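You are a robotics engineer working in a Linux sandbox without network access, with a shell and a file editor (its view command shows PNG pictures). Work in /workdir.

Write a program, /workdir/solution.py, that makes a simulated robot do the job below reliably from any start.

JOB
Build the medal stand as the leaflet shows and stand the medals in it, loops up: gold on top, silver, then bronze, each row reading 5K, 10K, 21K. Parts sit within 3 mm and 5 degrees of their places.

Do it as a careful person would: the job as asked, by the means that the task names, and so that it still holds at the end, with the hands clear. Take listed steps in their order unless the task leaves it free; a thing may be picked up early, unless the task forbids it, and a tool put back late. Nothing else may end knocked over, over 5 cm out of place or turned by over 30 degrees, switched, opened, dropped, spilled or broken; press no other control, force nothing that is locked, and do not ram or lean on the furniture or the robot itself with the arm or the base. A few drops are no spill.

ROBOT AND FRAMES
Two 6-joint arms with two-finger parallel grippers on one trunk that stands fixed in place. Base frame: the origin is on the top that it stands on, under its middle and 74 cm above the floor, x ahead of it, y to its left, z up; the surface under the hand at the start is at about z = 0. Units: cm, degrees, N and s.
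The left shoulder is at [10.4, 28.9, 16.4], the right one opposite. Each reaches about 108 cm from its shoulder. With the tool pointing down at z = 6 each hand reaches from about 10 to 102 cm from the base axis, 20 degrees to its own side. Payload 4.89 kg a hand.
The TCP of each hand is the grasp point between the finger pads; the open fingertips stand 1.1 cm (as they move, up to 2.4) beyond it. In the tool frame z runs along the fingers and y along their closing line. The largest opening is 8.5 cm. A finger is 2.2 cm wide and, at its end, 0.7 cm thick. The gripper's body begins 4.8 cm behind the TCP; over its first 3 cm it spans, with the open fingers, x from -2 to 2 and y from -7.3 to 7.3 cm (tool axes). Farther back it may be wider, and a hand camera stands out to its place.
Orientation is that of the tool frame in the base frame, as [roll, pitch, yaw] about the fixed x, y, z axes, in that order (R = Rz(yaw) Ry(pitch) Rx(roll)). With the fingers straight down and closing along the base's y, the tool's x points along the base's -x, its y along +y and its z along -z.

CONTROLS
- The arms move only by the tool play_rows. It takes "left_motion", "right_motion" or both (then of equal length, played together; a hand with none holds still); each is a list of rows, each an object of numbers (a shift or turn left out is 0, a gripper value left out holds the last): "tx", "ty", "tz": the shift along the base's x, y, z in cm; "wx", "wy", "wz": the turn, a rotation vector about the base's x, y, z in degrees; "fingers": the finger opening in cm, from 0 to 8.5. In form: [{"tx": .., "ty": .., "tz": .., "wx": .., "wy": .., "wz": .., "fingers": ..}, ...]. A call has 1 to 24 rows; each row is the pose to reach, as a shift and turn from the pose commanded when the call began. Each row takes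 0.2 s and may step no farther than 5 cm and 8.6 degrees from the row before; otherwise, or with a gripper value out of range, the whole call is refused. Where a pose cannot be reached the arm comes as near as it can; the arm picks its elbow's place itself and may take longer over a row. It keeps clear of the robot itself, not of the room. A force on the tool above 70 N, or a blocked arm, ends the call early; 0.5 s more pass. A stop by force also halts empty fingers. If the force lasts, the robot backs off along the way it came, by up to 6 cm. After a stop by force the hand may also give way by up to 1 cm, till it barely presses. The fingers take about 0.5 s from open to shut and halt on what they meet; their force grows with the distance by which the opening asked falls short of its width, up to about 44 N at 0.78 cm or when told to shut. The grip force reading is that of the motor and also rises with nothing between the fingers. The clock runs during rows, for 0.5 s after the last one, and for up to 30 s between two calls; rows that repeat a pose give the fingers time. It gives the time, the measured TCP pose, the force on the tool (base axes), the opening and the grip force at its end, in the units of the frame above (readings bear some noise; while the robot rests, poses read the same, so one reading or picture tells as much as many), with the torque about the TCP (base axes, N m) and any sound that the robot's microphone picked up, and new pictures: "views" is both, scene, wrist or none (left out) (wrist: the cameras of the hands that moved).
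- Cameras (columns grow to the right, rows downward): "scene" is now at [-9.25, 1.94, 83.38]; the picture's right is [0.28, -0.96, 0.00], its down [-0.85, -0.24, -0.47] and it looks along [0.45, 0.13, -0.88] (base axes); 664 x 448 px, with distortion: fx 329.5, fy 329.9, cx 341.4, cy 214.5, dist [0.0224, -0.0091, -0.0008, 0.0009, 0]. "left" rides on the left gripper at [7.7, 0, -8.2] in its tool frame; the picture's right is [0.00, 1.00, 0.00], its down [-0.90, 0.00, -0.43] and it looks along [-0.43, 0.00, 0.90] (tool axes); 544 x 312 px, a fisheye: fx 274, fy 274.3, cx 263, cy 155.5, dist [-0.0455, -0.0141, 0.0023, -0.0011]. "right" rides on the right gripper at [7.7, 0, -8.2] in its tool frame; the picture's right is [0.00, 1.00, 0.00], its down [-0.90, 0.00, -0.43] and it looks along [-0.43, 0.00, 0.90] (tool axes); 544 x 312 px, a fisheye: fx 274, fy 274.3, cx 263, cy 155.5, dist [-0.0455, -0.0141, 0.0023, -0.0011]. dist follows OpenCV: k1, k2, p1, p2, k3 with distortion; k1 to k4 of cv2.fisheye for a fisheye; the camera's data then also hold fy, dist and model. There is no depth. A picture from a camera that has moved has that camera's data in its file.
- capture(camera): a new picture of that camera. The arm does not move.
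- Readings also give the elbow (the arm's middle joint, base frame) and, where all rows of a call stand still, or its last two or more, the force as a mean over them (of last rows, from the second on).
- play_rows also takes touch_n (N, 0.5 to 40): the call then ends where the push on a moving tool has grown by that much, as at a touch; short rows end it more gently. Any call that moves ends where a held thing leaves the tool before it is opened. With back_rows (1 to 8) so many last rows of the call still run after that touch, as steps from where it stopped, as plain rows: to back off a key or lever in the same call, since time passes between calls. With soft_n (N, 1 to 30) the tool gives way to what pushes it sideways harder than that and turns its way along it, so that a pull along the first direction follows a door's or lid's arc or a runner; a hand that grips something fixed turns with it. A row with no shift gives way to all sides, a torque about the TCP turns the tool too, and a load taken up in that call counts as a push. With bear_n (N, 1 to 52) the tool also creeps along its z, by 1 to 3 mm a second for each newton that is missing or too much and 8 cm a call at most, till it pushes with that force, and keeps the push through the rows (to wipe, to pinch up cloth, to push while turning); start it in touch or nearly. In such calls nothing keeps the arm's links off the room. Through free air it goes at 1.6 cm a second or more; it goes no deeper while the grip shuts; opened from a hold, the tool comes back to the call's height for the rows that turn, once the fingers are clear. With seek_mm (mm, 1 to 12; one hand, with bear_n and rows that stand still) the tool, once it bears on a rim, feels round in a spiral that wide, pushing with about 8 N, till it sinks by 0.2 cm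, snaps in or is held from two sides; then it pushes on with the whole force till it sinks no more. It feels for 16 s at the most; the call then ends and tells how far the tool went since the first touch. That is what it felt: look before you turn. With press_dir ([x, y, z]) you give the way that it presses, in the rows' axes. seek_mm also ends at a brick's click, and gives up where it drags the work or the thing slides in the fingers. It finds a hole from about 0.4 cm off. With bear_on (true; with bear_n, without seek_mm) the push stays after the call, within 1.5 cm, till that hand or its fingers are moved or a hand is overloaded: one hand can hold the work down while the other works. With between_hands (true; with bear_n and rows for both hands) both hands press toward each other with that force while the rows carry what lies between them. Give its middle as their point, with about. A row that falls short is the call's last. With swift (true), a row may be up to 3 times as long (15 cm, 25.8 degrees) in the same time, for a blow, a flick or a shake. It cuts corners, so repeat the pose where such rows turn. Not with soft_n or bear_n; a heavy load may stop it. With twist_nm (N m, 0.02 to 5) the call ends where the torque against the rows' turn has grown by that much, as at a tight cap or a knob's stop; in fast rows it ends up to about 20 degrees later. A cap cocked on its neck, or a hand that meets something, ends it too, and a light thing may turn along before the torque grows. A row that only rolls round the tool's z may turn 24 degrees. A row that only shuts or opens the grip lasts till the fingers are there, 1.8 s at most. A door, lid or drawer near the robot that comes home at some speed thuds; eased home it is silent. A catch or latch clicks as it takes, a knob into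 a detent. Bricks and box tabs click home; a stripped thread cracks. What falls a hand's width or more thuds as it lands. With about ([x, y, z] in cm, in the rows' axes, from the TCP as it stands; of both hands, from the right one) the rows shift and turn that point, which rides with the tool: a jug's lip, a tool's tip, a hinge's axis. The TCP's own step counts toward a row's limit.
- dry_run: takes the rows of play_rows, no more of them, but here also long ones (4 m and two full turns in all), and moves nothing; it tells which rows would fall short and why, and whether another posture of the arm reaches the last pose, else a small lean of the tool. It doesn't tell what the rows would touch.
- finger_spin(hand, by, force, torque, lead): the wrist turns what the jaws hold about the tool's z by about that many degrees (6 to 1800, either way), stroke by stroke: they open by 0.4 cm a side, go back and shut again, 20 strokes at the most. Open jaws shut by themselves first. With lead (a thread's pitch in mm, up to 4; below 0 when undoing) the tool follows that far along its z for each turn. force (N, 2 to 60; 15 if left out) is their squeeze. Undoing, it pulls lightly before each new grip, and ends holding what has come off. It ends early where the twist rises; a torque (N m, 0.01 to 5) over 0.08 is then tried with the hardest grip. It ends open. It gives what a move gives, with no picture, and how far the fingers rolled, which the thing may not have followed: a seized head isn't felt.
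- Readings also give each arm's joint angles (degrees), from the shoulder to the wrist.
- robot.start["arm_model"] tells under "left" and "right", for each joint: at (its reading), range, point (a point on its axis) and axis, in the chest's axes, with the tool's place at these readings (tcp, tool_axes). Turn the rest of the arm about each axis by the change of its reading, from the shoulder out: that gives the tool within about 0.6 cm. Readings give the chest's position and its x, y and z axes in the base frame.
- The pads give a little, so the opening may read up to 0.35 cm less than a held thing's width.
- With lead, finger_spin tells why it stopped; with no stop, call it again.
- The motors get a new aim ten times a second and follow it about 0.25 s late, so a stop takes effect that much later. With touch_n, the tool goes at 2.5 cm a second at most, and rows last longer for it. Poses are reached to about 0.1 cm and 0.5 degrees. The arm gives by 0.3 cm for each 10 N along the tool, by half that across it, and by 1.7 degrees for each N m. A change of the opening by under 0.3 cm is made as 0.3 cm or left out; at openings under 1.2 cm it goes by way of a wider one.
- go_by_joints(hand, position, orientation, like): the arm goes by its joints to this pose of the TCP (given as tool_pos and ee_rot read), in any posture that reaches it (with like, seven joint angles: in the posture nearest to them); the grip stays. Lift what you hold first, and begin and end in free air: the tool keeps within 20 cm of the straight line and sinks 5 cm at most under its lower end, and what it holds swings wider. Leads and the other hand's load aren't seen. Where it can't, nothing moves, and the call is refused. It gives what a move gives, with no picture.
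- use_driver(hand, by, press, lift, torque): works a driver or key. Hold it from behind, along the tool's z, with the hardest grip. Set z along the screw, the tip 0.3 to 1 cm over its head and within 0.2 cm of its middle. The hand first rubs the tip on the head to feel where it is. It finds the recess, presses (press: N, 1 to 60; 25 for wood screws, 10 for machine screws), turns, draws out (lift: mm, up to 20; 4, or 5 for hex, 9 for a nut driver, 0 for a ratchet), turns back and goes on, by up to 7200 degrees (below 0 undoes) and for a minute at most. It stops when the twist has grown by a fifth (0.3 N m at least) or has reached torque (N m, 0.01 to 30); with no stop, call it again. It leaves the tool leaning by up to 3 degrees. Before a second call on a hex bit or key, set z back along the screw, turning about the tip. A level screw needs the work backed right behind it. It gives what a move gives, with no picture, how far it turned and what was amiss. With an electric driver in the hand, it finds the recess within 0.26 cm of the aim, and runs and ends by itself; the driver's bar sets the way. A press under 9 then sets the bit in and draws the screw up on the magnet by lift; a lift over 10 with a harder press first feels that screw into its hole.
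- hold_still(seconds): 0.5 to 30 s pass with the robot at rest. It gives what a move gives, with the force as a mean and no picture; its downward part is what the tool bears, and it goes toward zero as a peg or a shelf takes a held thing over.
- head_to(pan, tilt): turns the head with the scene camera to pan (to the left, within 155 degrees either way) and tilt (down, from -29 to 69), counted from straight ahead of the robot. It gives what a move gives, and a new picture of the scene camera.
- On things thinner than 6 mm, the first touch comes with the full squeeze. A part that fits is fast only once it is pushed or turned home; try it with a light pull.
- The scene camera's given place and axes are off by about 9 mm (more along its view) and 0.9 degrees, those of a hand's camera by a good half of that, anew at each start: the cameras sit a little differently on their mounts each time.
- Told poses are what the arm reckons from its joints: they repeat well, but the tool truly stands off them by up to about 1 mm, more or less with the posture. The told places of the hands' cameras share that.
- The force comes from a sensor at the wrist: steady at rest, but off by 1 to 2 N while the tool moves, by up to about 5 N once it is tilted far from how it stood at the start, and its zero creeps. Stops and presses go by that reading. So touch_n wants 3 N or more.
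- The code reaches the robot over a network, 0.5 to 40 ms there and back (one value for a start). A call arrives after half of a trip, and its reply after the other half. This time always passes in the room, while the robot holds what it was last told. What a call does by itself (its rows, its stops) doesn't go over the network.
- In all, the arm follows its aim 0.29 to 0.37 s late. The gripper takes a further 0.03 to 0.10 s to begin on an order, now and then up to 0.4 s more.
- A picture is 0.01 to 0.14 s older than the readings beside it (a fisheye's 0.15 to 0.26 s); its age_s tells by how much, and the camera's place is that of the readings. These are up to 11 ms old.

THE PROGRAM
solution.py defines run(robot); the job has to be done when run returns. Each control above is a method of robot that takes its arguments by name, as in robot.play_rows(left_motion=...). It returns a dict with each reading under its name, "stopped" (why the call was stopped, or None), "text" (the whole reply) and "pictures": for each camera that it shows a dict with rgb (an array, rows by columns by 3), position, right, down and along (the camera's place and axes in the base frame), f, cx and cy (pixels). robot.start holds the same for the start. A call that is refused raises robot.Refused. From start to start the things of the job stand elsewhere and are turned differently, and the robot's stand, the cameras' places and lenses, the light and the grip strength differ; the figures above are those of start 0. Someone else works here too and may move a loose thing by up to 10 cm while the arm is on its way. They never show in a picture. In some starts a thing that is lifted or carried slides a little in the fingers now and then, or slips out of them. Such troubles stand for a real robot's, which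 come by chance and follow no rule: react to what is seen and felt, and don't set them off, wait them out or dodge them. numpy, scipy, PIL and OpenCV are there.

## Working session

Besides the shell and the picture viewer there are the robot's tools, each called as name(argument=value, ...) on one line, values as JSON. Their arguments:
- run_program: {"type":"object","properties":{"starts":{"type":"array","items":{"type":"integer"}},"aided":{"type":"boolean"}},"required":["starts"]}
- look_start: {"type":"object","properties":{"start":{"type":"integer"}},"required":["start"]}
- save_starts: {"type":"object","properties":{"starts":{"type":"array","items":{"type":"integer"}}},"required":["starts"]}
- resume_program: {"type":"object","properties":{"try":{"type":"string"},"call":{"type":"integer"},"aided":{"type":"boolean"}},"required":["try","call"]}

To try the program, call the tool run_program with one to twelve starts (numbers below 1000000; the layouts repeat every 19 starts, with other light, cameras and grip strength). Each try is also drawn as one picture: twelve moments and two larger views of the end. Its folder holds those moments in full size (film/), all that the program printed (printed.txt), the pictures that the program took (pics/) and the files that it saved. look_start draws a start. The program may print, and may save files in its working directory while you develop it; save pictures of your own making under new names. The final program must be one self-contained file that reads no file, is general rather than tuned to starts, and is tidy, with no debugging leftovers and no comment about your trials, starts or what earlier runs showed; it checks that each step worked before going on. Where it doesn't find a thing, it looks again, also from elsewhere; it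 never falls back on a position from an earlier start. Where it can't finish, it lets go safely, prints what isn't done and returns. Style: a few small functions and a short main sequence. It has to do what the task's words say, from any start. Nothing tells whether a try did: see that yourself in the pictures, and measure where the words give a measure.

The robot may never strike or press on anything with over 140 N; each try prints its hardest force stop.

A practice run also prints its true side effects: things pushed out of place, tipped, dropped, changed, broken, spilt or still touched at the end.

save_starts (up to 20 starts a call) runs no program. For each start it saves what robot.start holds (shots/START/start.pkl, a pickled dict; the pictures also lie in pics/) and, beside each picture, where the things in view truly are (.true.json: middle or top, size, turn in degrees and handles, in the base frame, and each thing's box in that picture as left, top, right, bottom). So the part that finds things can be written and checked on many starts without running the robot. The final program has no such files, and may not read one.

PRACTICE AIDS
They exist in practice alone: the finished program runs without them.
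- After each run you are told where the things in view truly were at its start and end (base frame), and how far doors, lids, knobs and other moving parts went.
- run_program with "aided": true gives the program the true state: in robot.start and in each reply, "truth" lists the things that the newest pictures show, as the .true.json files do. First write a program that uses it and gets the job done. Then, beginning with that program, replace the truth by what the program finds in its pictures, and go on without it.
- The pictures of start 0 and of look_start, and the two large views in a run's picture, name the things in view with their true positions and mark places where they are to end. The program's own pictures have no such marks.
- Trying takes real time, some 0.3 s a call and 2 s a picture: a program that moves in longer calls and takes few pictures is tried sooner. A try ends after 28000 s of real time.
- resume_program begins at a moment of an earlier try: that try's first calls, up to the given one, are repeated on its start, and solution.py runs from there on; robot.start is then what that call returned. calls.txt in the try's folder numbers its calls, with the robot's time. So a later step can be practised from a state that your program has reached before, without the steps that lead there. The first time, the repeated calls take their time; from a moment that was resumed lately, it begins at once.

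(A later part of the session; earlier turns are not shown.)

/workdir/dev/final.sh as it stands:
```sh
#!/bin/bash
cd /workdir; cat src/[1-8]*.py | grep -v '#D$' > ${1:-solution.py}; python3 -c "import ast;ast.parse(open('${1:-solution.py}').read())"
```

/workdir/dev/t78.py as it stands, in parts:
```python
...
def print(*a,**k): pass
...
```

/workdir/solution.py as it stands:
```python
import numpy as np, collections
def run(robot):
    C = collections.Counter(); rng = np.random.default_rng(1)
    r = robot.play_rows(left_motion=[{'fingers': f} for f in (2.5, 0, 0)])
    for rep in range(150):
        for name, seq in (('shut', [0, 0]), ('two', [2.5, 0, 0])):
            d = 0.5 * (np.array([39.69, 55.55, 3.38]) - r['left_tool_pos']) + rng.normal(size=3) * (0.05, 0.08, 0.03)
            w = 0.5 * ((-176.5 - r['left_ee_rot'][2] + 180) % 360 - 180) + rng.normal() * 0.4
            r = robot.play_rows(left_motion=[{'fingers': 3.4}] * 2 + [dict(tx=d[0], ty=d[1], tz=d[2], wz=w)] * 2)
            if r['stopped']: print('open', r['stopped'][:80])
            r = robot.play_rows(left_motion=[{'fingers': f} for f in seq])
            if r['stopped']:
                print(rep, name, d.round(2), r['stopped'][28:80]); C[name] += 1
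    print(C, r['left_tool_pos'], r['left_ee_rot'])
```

```bash
cd /workdir; dev/final.sh; cmp solution.py old/final_v13.py && echo restored
```

```text
restored
```

run_program(starts=[1073,1074,1075,1076,1077,1078,1079])

```text
start 1073: the program ran to its end; ended at 900 s after 469 calls; force stops 0; side effects: none; picture: runs/053_start1073/film.png
truly, at the start (base frame, cm): medal stand base middle [22.9, -6.2, 1.0], turned -6.0 degrees; stepped side middle [22.5, 21.4, 6.1], turned -52.0 degrees; stepped side middle [25.6, 17.4, 6.1], turned -52.0 degrees; slotted rail middle [39.9, 32.4, 1.4], turned 3.0 degrees; slotted rail middle [35.3, 38.8, 1.4], turned -2.0 degrees; slotted rail middle [32.3, 48.5, 1.4], turned -167.0 degrees; title plate middle [19.9, -30.0, 2.3], turned -94.0 degrees; round bronze medal middle [29.9, -30.7, 3.5], turned -94.0 degrees; six sided bronze medal middle [34.4, -37.4, 3.4], turned -94.0 degrees; square bronze medal middle [25.3, -23.9, 3.3], turned -94.0 degrees; round silver medal middle [35.3, -24.6, 3.5], turned -94.0 degrees; six sided silver medal middle [24.5, -36.7, 3.4], turned -94.0 degrees; square silver medal middle [30.3, -24.3, 3.3], turned -94.0 degrees; round gold medal middle [24.9, -30.3, 3.5], turned -94.0 degrees; six sided gold medal middle [29.5, -37.0, 3.4], turned -94.0 degrees; square gold medal middle [34.9, -31.0, 3.3], turned -94.0 degrees
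truly, at the end (base frame, cm): medal stand base middle [22.9, -6.0, 1.0], turned -6.0 degrees; stepped side middle [34.0, -5.6, 6.1], turned -6.0 degrees; stepped side middle [12.1, -3.4, 6.1], turned -6.0 degrees; slotted rail middle [22.6, -9.4, 5.1], turned -6.0 degrees; slotted rail middle [23.0, -4.5, 8.1], turned -6.0 degrees; slotted rail middle [23.6, 0.5, 11.1], turned 174.0 degrees; title plate middle [22.1, -14.5, 2.7], turned -6.0 degrees; round bronze medal middle [16.3, -8.8, 7.9], turned -6.0 degrees; six sided bronze medal middle [22.6, -9.4, 7.8], turned -6.0 degrees; square bronze medal middle [29.0, -10.1, 7.7], turned -6.0 degrees; round silver medal middle [16.8, -3.9, 10.9], turned -6.0 degrees; six sided silver medal middle [23.1, -4.5, 10.8], turned -6.0 degrees; square silver medal middle [29.5, -5.1, 10.7], turned -6.0 degrees; round gold medal middle [17.2, 1.2, 13.9], turned -5.0 degrees; six sided gold medal middle [23.6, 0.5, 13.8], turned -6.0 degrees; square gold medal middle [30.0, -0.1, 13.7], turned -6.0 degrees
A part needs another try: it slipped out of the fingers.

start 1074: the program ran to its end; ended at 781 s after 401 calls; force stops 0; side effects: none; picture: runs/053_start1074/film.png
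truly, at the start (base frame, cm): medal stand base middle [28.9, 10.3, 1.0], turned 17.0 degrees; stepped side middle [37.9, 36.8, 6.1], turned -92.0 degrees; stepped side middle [37.7, 31.8, 6.1], turned -92.0 degrees; slotted rail middle [39.7, 42.9, 1.4], turned 1.0 degrees; slotted rail middle [36.4, 49.0, 1.4], turned 3.0 degrees; slotted rail middle [28.6, 57.7, 1.4], turned 0.0 degrees; title plate middle [21.8, -22.1, 2.3], turned -68.0 degrees; round bronze medal middle [31.0, -18.3, 3.5], turned -68.0 degrees; six sided bronze medal middle [38.1, -22.4, 3.4], turned -68.0 degrees; square bronze medal middle [24.0, -14.3, 3.3], turned -68.0 degrees; round silver medal middle [33.3, -10.5, 3.5], turned -68.0 degrees; six sided silver medal middle [28.8, -26.1, 3.4], turned -68.0 degrees; square silver medal middle [28.6, -12.4, 3.3], turned -68.0 degrees; round gold medal middle [26.4, -20.2, 3.5], turned -68.0 degrees; six sided gold medal middle [33.4, -24.3, 3.4], turned -68.0 degrees; square gold medal middle [35.7, -16.4, 3.3], turned -68.0 degrees
truly, at the end (base frame, cm): medal stand base middle [28.8, 10.5, 1.0], turned 18.0 degrees; stepped side middle [38.8, 15.3, 6.1], turned 17.0 degrees; stepped side middle [17.9, 8.7, 6.1], turned 18.0 degrees; slotted rail middle [26.8, 16.8, 11.1], turned 17.0 degrees; slotted rail middle [29.9, 7.2, 5.1], turned 18.0 degrees; slotted rail middle [28.4, 12.0, 8.1], turned 18.0 degrees; title plate middle [31.4, 2.4, 2.7], turned 18.0 degrees; round bronze medal middle [23.7, 5.3, 7.9], turned 18.0 degrees; six sided bronze medal middle [29.9, 7.2, 7.8], turned 18.0 degrees; square bronze medal middle [36.0, 9.2, 7.7], turned 18.0 degrees; round silver medal middle [22.3, 10.1, 10.9], turned 18.0 degrees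; six sided silver medal middle [28.3, 12.0, 10.8], turned 17.0 degrees; square silver medal middle [34.4, 13.9, 10.7], turned 18.0 degrees; round gold medal middle [20.8, 14.9, 13.9], turned 18.0 degrees; six sided gold medal middle [26.9, 16.8, 13.8], turned 18.0 degrees; square gold medal middle [33.0, 18.7, 13.7], turned 17.0 degrees

start 1075: the program ran to its end; ended at 847 s after 452 calls; force stops 0; side effects: none; picture: runs/053_start1075/film.png
truly, at the start (base frame, cm): medal stand base middle [35.8, 8.0, 1.0], turned -92.0 degrees; stepped side middle [44.4, 33.7, 6.1], turned -97.0 degrees; stepped side middle [43.8, 28.7, 6.1], turned -97.0 degrees; slotted rail middle [44.2, 42.1, 1.4], turned 171.0 degrees; slotted rail middle [44.0, 51.7, 1.4], turned -12.0 degrees; slotted rail middle [30.9, 63.7, 1.4], turned -169.0 degrees; title plate middle [15.7, -19.0, 2.3], turned -90.0 degrees; round bronze medal middle [25.7, -18.9, 3.5], turned -90.0 degrees; six sided bronze medal middle [30.7, -25.3, 3.4], turned -90.0 degrees; square bronze medal middle [20.6, -12.6, 3.3], turned -90.0 degrees; round silver medal middle [30.6, -12.5, 3.5], turned -90.0 degrees; six sided silver medal middle [20.7, -25.4, 3.4], turned -90.0 degrees; square silver medal middle [25.6, -12.5, 3.3], turned -90.0 degrees; round gold medal middle [20.7, -19.0, 3.5], turned -90.0 degrees; six sided gold medal middle [25.7, -25.3, 3.4], turned -90.0 degrees; square gold medal middle [30.7, -18.9, 3.3], turned -90.0 degrees
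truly, at the end (base frame, cm): medal stand base middle [35.9, 8.0, 1.0], turned -92.0 degrees; stepped side middle [37.6, 19.0, 6.1], turned -91.0 degrees; stepped side middle [37.1, -3.0, 6.1], turned -92.0 degrees; slotted rail middle [42.3, 7.9, 11.1], turned -91.0 degrees; slotted rail middle [32.3, 8.1, 5.1], turned 89.0 degrees; slotted rail middle [37.3, 8.0, 8.1], turned 89.0 degrees; title plate middle [27.4, 8.2, 2.7], turned -91.0 degrees; round bronze medal middle [32.5, 14.3, 7.9], turned -91.0 degrees; six sided bronze medal middle [32.4, 8.0, 7.8], turned -91.0 degrees; square bronze medal middle [32.2, 1.6, 7.7], turned -91.0 degrees; round silver medal middle [37.4, 14.3, 10.9], turned -91.0 degrees; six sided silver medal middle [37.3, 8.0, 10.8], turned -91.0 degrees; square silver medal middle [37.2, 1.5, 10.7], turned -91.0 degrees; round gold medal middle [42.4, 14.2, 13.9], turned -91.0 degrees; six sided gold medal middle [42.3, 7.9, 13.8], turned -91.0 degrees; square gold medal middle [42.2, 1.4, 13.7], turned -91.0 degrees

start 1076: the program ran to its end; ended at 772 s after 406 calls; force stops 0; side effects: none; picture: runs/053_start1076/film.png
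truly, at the start (base frame, cm): medal stand base middle [32.7, 10.3, 1.0], turned -92.0 degrees; stepped side middle [31.5, 35.1, 6.1], turned -96.0 degrees; stepped side middle [31.0, 30.2, 6.1], turned -96.0 degrees; slotted rail middle [33.3, 43.0, 1.4], turned -5.0 degrees; slotted rail middle [28.4, 49.6, 1.4], turned 0.0 degrees; slotted rail middle [20.3, 57.6, 1.4], turned 175.0 degrees; title plate middle [18.5, -22.1, 2.3], turned -79.0 degrees; round bronze medal middle [28.4, -20.2, 3.5], turned -79.0 degrees; six sided bronze medal middle [34.5, -25.5, 3.4], turned -79.0 degrees; square bronze medal middle [22.2, -14.9, 3.3], turned -79.0 degrees; round silver medal middle [32.0, -12.9, 3.5], turned -79.0 degrees; six sided silver medal middle [24.7, -27.4, 3.4], turned -79.0 degrees; square silver medal middle [27.1, -13.9, 3.3], turned -79.0 degrees; round gold medal middle [23.5, -21.2, 3.5], turned -79.0 degrees; six sided gold medal middle [29.6, -26.5, 3.4], turned -79.0 degrees; square gold medal middle [33.3, -19.2, 3.3], turned -79.0 degrees
truly, at the end (base frame, cm): medal stand base middle [32.7, 10.3, 1.0], turned -92.0 degrees; stepped side middle [34.6, 21.3, 6.1], turned -92.0 degrees; stepped side middle [33.8, -0.7, 6.1], turned -92.0 degrees; slotted rail middle [39.1, 10.1, 11.1], turned 88.0 degrees; slotted rail middle [29.2, 10.5, 5.1], turned -92.0 degrees; slotted rail middle [34.2, 10.3, 8.1], turned -92.0 degrees; title plate middle [24.2, 10.8, 2.7], turned -92.0 degrees; round bronze medal middle [29.4, 16.9, 7.9], turned -92.0 degrees; six sided bronze medal middle [29.2, 10.5, 7.8], turned -92.0 degrees; square bronze medal middle [29.0, 4.1, 7.7], turned -92.0 degrees; round silver medal middle [34.4, 16.7, 10.9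], turned -93.0 degrees; six sided silver medal middle [34.1, 10.4, 10.8], turned -92.0 degrees; square silver medal middle [33.9, 3.9, 10.7], turned -92.0 degrees; round gold medal middle [39.4, 16.4, 13.9], turned -92.0 degrees; six sided gold medal middle [39.1, 10.2, 13.8], turned -92.0 degrees; square gold medal middle [38.9, 3.7, 13.7], turned -92.0 degrees

start 1077: the program ran to its end; ended at 785 s after 418 calls; force stops 0; side effects: none; picture: runs/053_start1077/film.png
truly, at the start (base frame, cm): medal stand base middle [34.5, 12.0, 1.0], turned 6.0 degrees; stepped side middle [34.2, 34.1, 6.1], turned -88.0 degrees; stepped side middle [34.4, 29.1, 6.1], turned -88.0 degrees; slotted rail middle [47.0, 40.9, 1.4], turned -3.0 degrees; slotted rail middle [37.1, 46.3, 1.4], turned 3.0 degrees; slotted rail middle [27.6, 60.6, 1.4], turned -173.0 degrees; title plate middle [30.9, -22.1, 2.3], turned -60.0 degrees; round bronze medal middle [39.6, -17.1, 3.5], turned -60.0 degrees; six sided bronze medal middle [47.1, -20.1, 3.4], turned -60.0 degrees; square bronze medal middle [32.0, -14.1, 3.3], turned -60.0 degrees; round silver medal middle [40.7, -9.0, 3.5], turned -60.0 degrees; six sided silver medal middle [38.5, -25.1, 3.4], turned -60.0 degrees; square silver medal middle [36.4, -11.5, 3.3], turned -60.0 degrees; round gold medal middle [35.3, -19.6, 3.5], turned -60.0 degrees; six sided gold medal middle [42.8, -22.6, 3.4], turned -60.0 degrees; square gold medal middle [43.9, -14.6, 3.3], turned -60.0 degrees
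truly, at the end (base frame, cm): medal stand base middle [34.5, 12.0, 1.0], turned 6.0 degrees; stepped side middle [45.3, 14.7, 6.1], turned 6.0 degrees; stepped side middle [23.4, 12.4, 6.1], turned 6.0 degrees; slotted rail middle [33.8, 18.5, 11.1], turned -174.0 degrees; slotted rail middle [34.9, 8.5, 5.1], turned 6.0 degrees; slotted rail middle [34.3, 13.5, 8.1], turned -174.0 degrees; title plate middle [35.4, 3.6, 2.7], turned 6.0 degrees; round bronze medal middle [28.5, 7.9, 7.9], turned 6.0 degrees; six sided bronze medal middle [34.9, 8.5, 7.8], turned 6.0 degrees; square bronze medal middle [41.3, 9.2, 7.7], turned 6.0 degrees; round silver medal middle [28.0, 12.9, 10.9], turned 6.0 degrees; six sided silver medal middle [34.3, 13.5, 10.8], turned 6.0 degrees; square silver medal middle [40.7, 14.2, 10.7], turned 6.0 degrees; round gold medal middle [27.5, 17.9, 13.9], turned 6.0 degrees; six sided gold medal middle [33.7, 18.5, 13.8], turned 6.0 degrees; square gold medal middle [40.1, 19.2, 13.7], turned 6.0 degrees

start 1078: the program ran to its end; ended at 839 s after 432 calls; force stops 0; side effects: none; picture: runs/053_start1078/film.png
truly, at the start (base frame, cm): medal stand base middle [29.2, 13.9, 1.0], turned -1.0 degrees; stepped side middle [28.6, 36.8, 6.1], turned -89.0 degrees; stepped side middle [28.7, 31.8, 6.1], turned -89.0 degrees; slotted rail middle [36.0, 43.4, 1.4], turned 1.0 degrees; slotted rail middle [33.6, 48.7, 1.4], turned -2.0 degrees; slotted rail middle [34.2, 66.7, 1.4], turned -171.0 degrees; title plate middle [12.5, -14.5, 2.3], turned -108.0 degrees; round bronze medal middle [22.0, -17.6, 3.5], turned -108.0 degrees; six sided bronze medal middle [24.9, -25.2, 3.4], turned -108.0 degrees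; square bronze medal middle [19.2, -9.9, 3.3], turned -108.0 degrees; round silver medal middle [28.8, -13.0, 3.5], turned -108.0 degrees; six sided silver medal middle [15.3, -22.1, 3.4], turned -108.0 degrees; square silver medal middle [24.0, -11.5, 3.3], turned -108.0 degrees; round gold medal middle [17.3, -16.0, 3.5], turned -108.0 degrees; six sided gold medal middle [20.1, -23.7, 3.4], turned -108.0 degrees; square gold medal middle [26.8, -19.1, 3.3], turned -108.0 degrees
truly, at the end (base frame, cm): medal stand base middle [29.2, 14.1, 1.0], turned -1.0 degrees; stepped side middle [40.2, 15.4, 6.1], turned -1.0 degrees; stepped side middle [18.2, 15.8, 6.1], turned -1.0 degrees; slotted rail middle [29.3, 20.5, 11.1], turned -1.0 degrees; slotted rail middle [29.2, 15.5, 8.1], turned 179.0 degrees; slotted rail middle [29.2, 10.6, 5.1], turned 179.0 degrees; title plate middle [29.0, 5.6, 2.7], turned -1.0 degrees; round bronze medal middle [22.7, 10.6, 7.9], turned -1.0 degrees; six sided bronze medal middle [29.1, 10.6, 7.8], turned -1.0 degrees; square bronze medal middle [35.6, 10.4, 7.7], turned -1.0 degrees; round silver medal middle [22.8, 15.7, 10.9], turned -1.0 degrees; six sided silver medal middle [29.2, 15.5, 10.8], turned -1.0 degrees; square silver medal middle [35.7, 15.4, 10.7], turned -1.0 degrees; round gold medal middle [22.9, 20.7, 13.9], turned -1.0 degrees; six sided gold medal middle [29.3, 20.5, 13.8], turned -1.0 degrees; square gold medal middle [35.6, 20.4, 13.7], turned -1.0 degrees

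start 1079: the program ran to its end; ended at 1157 s after 573 calls; force stops 0; side effects: none; picture: runs/053_start1079/film.png
truly, at the start (base frame, cm): medal stand base middle [28.9, -5.9, 1.0], turned -83.0 degrees; stepped side middle [29.0, 20.2, 6.1], turned -90.0 degrees; stepped side middle [28.9, 15.2, 6.1], turned -90.0 degrees; slotted rail middle [16.7, 27.1, 1.4], turned 1.0 degrees; slotted rail middle [38.2, 34.9, 1.4], turned -2.0 degrees; slotted rail middle [31.5, 49.4, 1.4], turned -149.0 degrees; title plate middle [18.1, -35.6, 2.3], turned -92.0 degrees; round bronze medal middle [28.1, -35.9, 3.5], turned -92.0 degrees; six sided bronze medal middle [32.9, -42.5, 3.4], turned -92.0 degrees; square bronze medal middle [23.3, -29.4, 3.3], turned -92.0 degrees; round silver medal middle [33.3, -29.7, 3.5], turned -92.0 degrees; six sided silver medal middle [22.9, -42.2, 3.4], turned -92.0 degrees; square silver medal middle [28.3, -29.5, 3.3], turned -92.0 degrees; round gold medal middle [23.1, -35.8, 3.5], turned -92.0 degrees; six sided gold medal middle [27.9, -42.3, 3.4], turned -92.0 degrees; square gold medal middle [33.1, -36.1, 3.3], turned -92.0 degrees
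truly, at the end (base frame, cm): medal stand base middle [29.0, -5.9, 1.0], turned -83.0 degrees; stepped side middle [31.9, -16.6, 6.1], turned -83.0 degrees; stepped side middle [29.0, 5.2, 6.1], turned -83.0 degrees; slotted rail middle [30.4, -5.7, 8.1], turned 97.0 degrees; slotted rail middle [25.5, -6.4, 5.1], turned 97.0 degrees; slotted rail middle [35.4, -5.0, 11.1], turned 97.0 degrees; title plate middle [20.6, -6.9, 2.7], turned -82.0 degrees; round bronze medal middle [24.7, 0.0, 7.9], turned -83.0 degrees; six sided bronze medal middle [25.5, -6.3, 7.8], turned -83.0 degrees; square bronze medal middle [26.3, -12.7, 7.7], turned -82.0 degrees; round silver medal middle [29.7, 0.6, 10.9], turned -83.0 degrees; six sided silver medal middle [30.4, -5.7, 10.8], turned -83.0 degrees; square silver medal middle [31.2, -12.1, 10.7], turned -83.0 degrees; round gold medal middle [34.6, 1.2, 13.9], turned -83.0 degrees; six sided gold medal middle [35.3, -4.9, 13.8], turned -82.0 degrees; square gold medal middle [36.2, -11.5, 13.7], turned -83.0 degrees
A part needs another try: it slipped out of the fingers.
A part needs another try: it slipped out of the fingers.
```

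```bash
cd /workdir; cat > dev/t80.py <<'EOF'
import numpy as np
raw="""
1061 171 34.1 -1.4 44.8 -4.7 23.1 -1.2 33.9 -3.0 33.1 -7.9 34.7 2.0 35.5 6.9 41.1 1.0 34.8 1.9 28.4 3.0 40.3 -3.9 33.9 -3.0 27.6 -2.0 39.4 -8.9 33.1 -7.9 26.8 -6.9
1062 91 33.6 -8.8 32.3 -19.8 31.9 2.1 37.1 -8.7 32.1 -8.9 27.1 -9.0 42.1 -8.7 37.2 -15.2 37.1 -8.7 36.9 -2.3 32.2 -15.2 32.1 -8.8 31.9 -2.4 27.3 -15.4 27.1 -9.0 26.9 -2.6
1063 100 34.8 -2.7 35.3 -13.8 31.4 7.9 33.3 -2.9 28.4 -3.9 38.2 -2.1 43.1 -1.1 39.4 -8.4 38.2 -2.2 37.1 4.1 34.4 -9.2 33.3 -3.0 32.1 3.4 29.6 -10.1 28.4 -3.9 27.3 2.5
1064 6 24.9 13.4 35.7 16.0 13.8 13.7 24.2 19.8 24.8 14.9 25.3 9.9 25.8 4.9 18.8 9.2 25.2 9.9 31.6 10.6 18.4 14.2 24.7 14.9 31.1 15.5 17.9 19.1 24.2 19.8 30.6 20.5
1065 -1 15.3 17.3 26.3 18.7 4.3 19.0 15.2 13.8 15.2 18.8 15.3 23.8 15.2 8.8 8.7 13.9 15.2 13.8 21.6 13.7 8.9 18.9 15.3 18.8 21.8 18.7 8.9 24.0 15.3 23.9 21.7 23.7
1066 -85 25.9 10.5 28.2 -0.4 26.6 21.6 32.4 11.0 27.4 10.6 22.4 10.2 17.4 9.9 22.0 16.6 22.4 10.2 22.9 3.7 27.0 16.9 27.4 10.6 27.9 4.2 31.9 17.3 32.3 11.0 32.8 4.6
1067 -180 30.6 -7.1 41.7 -8.5 19.7 -8.7 30.7 -13.6 30.7 -8.6 30.6 -3.6 30.6 1.4 37.1 -3.6 30.6 -3.6 24.2 -3.7 37.0 -8.6 30.8 -8.6 24.3 -8.6 37.1 -13.6 30.7 -13.6 24.3 -13.6
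1068 174 32.4 2.4 43.2 -0.3 21.3 2.0 31.7 -4.1 32.2 0.9 32.8 5.8 33.3 10.8 39.2 5.1 32.8 5.8 26.4 6.6 38.5 0.2 32.3 0.9 25.8 1.5 38.1 -4.8 31.6 -4.2 25.3 -3.5
1069 -4 18.8 17.2 29.9 18.0 7.9 19.4 19.3 23.6 19.0 18.7 18.6 13.7 18.1 8.8 12.2 14.1 18.6 13.7 25.1 13.2 12.6 19.1 19.0 18.6 25.4 18.2 13.0 24.0 19.3 23.6 25.7 23.3
1070 10 22.4 -3.1 33.0 0.2 11.3 -3.5 21.3 3.3 22.2 -1.6 23.0 -6.6 23.8 -11.5 16.7 -7.6 23.0 -6.6 29.4 -5.5 15.9 -2.7 22.2 -1.6 28.5 -0.6 15.0 2.2 21.3 3.3 27.6 4.3
1071 -172 25.4 8.6 36.5 8.6 14.7 5.6 24.8 12.1 26.3 2.1 25.6 7.1 24.2 17.0 31.2 13.0 24.9 12.1 18.5 11.2 31.9 8.0 25.6 7.1 19.2 6.2 32.6 3.0 26.3 2.3 20.0 1.2
1072 -174 32.2 3.0 43.3 2.7 21.4 0.3 32.9 -3.4 32.4 1.5 31.8 6.5 31.3 11.4 38.2 7.2 31.8 6.5 25.5 5.9 38.6 2.2 32.4 1.6 26.0 0.8 39.3 -2.7 32.9 -3.4 26.5 -4.1
1073 -6 22.9 -6.0 34.0 -5.6 12.1 -3.4 22.6 -9.4 23.0 -4.5 23.6 0.5 22.1 -14.5 16.3 -8.8 22.6 -9.4 29.0 -10.1 16.8 -3.9 23.1 -4.5 29.5 -5.1 17.2 1.2 23.6 0.5 30.0 -0.1
1074 18 28.8 10.5 38.8 15.3 17.9 8.7 26.8 16.8 29.9 7.2 28.4 12.0 31.4 2.4 23.7 5.3 29.9 7.2 36.0 9.2 22.3 10.1 28.3 12.0 34.4 13.9 20.8 14.9 26.9 16.8 33.0 18.7
1075 -92 35.9 8.0 37.6 19.0 37.1 -3.0 42.3 7.9 32.3 8.1 37.3 8.0 27.4 8.2 32.5 14.3 32.4 8.0 32.2 1.6 37.4 14.3 37.3 8.0 37.2 1.5 42.4 14.2 42.3 7.9 42.2 1.4
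1076 -92 32.7 10.3 34.6 21.3 33.8 -0.7 39.1 10.1 29.2 10.5 34.2 10.3 24.2 10.8 29.4 16.9 29.2 10.5 29.0 4.1 34.4 16.7 34.1 10.4 33.9 3.9 39.4 16.4 39.1 10.2 38.9 3.7
1077 6 34.5 12.0 45.3 14.7 23.4 12.4 33.8 18.5 34.9 8.5 34.3 13.5 35.4 3.6 28.5 7.9 34.9 8.5 41.3 9.2 28.0 12.9 34.3 13.5 40.7 14.2 27.5 17.9 33.7 18.5 40.1 19.2
1078 -1 29.2 14.1 40.2 15.4 18.2 15.8 29.3 20.5 29.2 15.5 29.2 10.6 29.0 5.6 22.7 10.6 29.1 10.6 35.6 10.4 22.8 15.7 29.2 15.5 35.7 15.4 22.9 20.7 29.3 20.5 35.6 20.4
1079 -83 29.0 -5.9 31.9 -16.6 29.0 5.2 30.4 -5.7 25.5 -6.4 35.4 -5.0 20.6 -6.9 24.7 0.0 25.5 -6.3 26.3 -12.7 29.7 0.6 30.4 -5.7 31.2 -12.1 34.6 1.2 35.3 -4.9 36.2 -11.5
"""
seats=[[(-11,1.5),(11,1.5)]]*2+[[(0,-3.5),(0,1.5),(0,6.5)]]*3+[[(0,-8.5)]]+[[(x,y)] for y in(-3.5,1.5,6.5) for x in(-6.4,0,6.4)]
for l in raw.strip().split('\n'):
    v=np.array(l.split(),float); a=np.radians(v[1]); P=v[2:].reshape(-1,2)
    Q=(P[1:]-P[0])@np.array([[np.cos(a),-np.sin(a)],[np.sin(a),np.cos(a)]])
    print(int(v[0]),len(Q),round(max(np.linalg.norm(q-np.array(s),axis=1).min() for q,s in zip(Q,seats)),2),end=' | ')
EOF
python3 dev/t80.py; echo; cat runs/035_*/printed.txt runs/053_*/printed.txt | sort | uniq -c; cmp solution.py old/final_v13.py && echo final-in-place
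```

```text
1061 15 0.22 | 1062 15 0.12 | 1063 15 0.14 | 1064 15 0.11 | 1065 15 0.15 | 1066 15 0.2 | 1067 15 0.2 | 1068 15 0.18 | 1069 15 0.18 | 1070 15 0.12 | 1071 15 0.14 | 1072 15 0.12 | 1073 15 0.13 | 1074 15 0.22 | 1075 15 0.25 | 1076 15 0.2 | 1077 15 0.13 | 1078 15 0.14 | 1079 15 0.26 | 
     10 A part needs another try: it slipped out of the fingers.
final-in-place
```

View /workdir/runs/053_start1079/film.png

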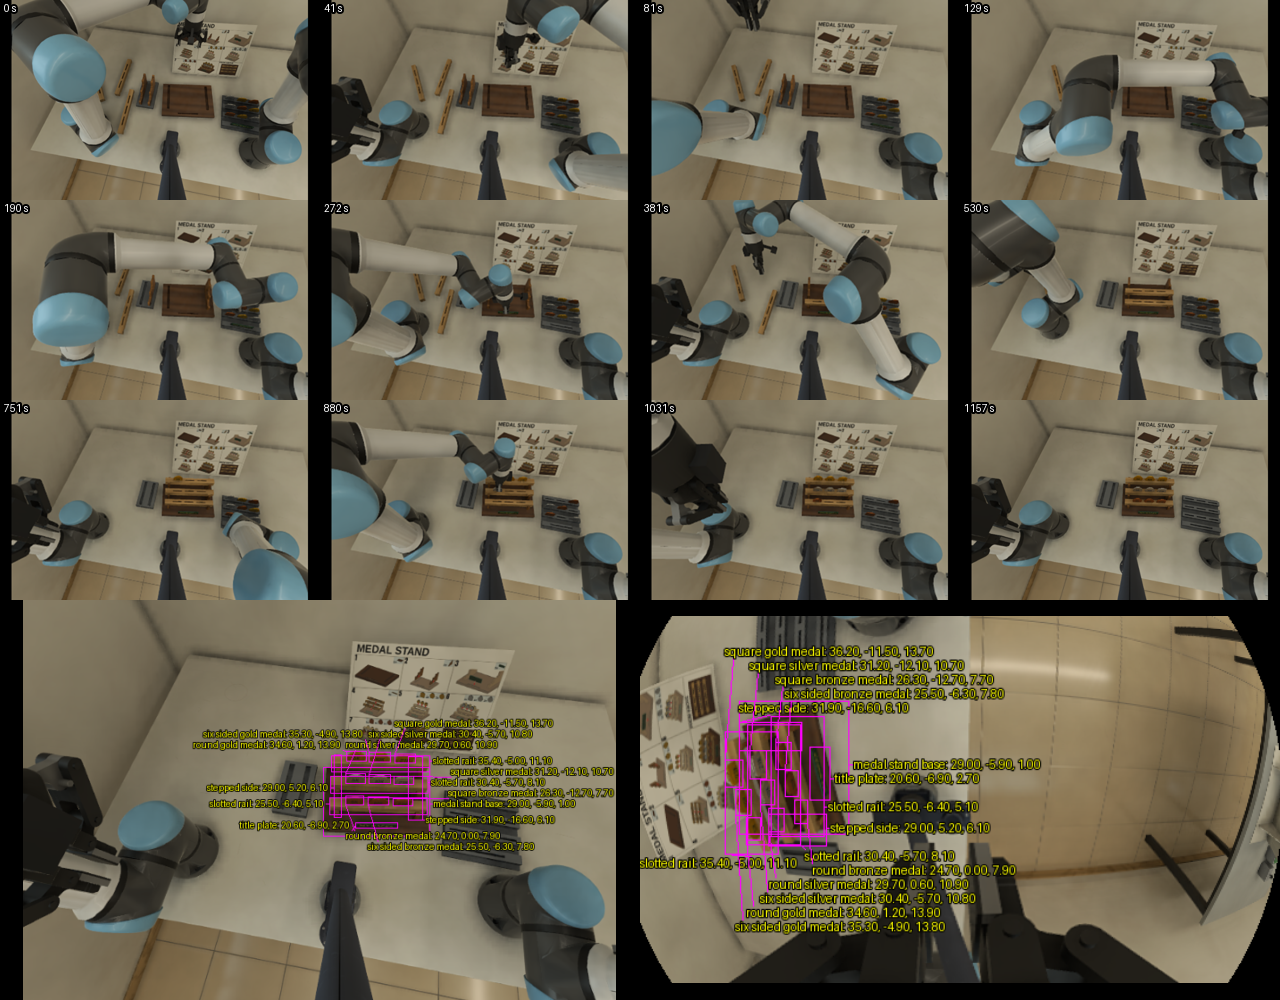

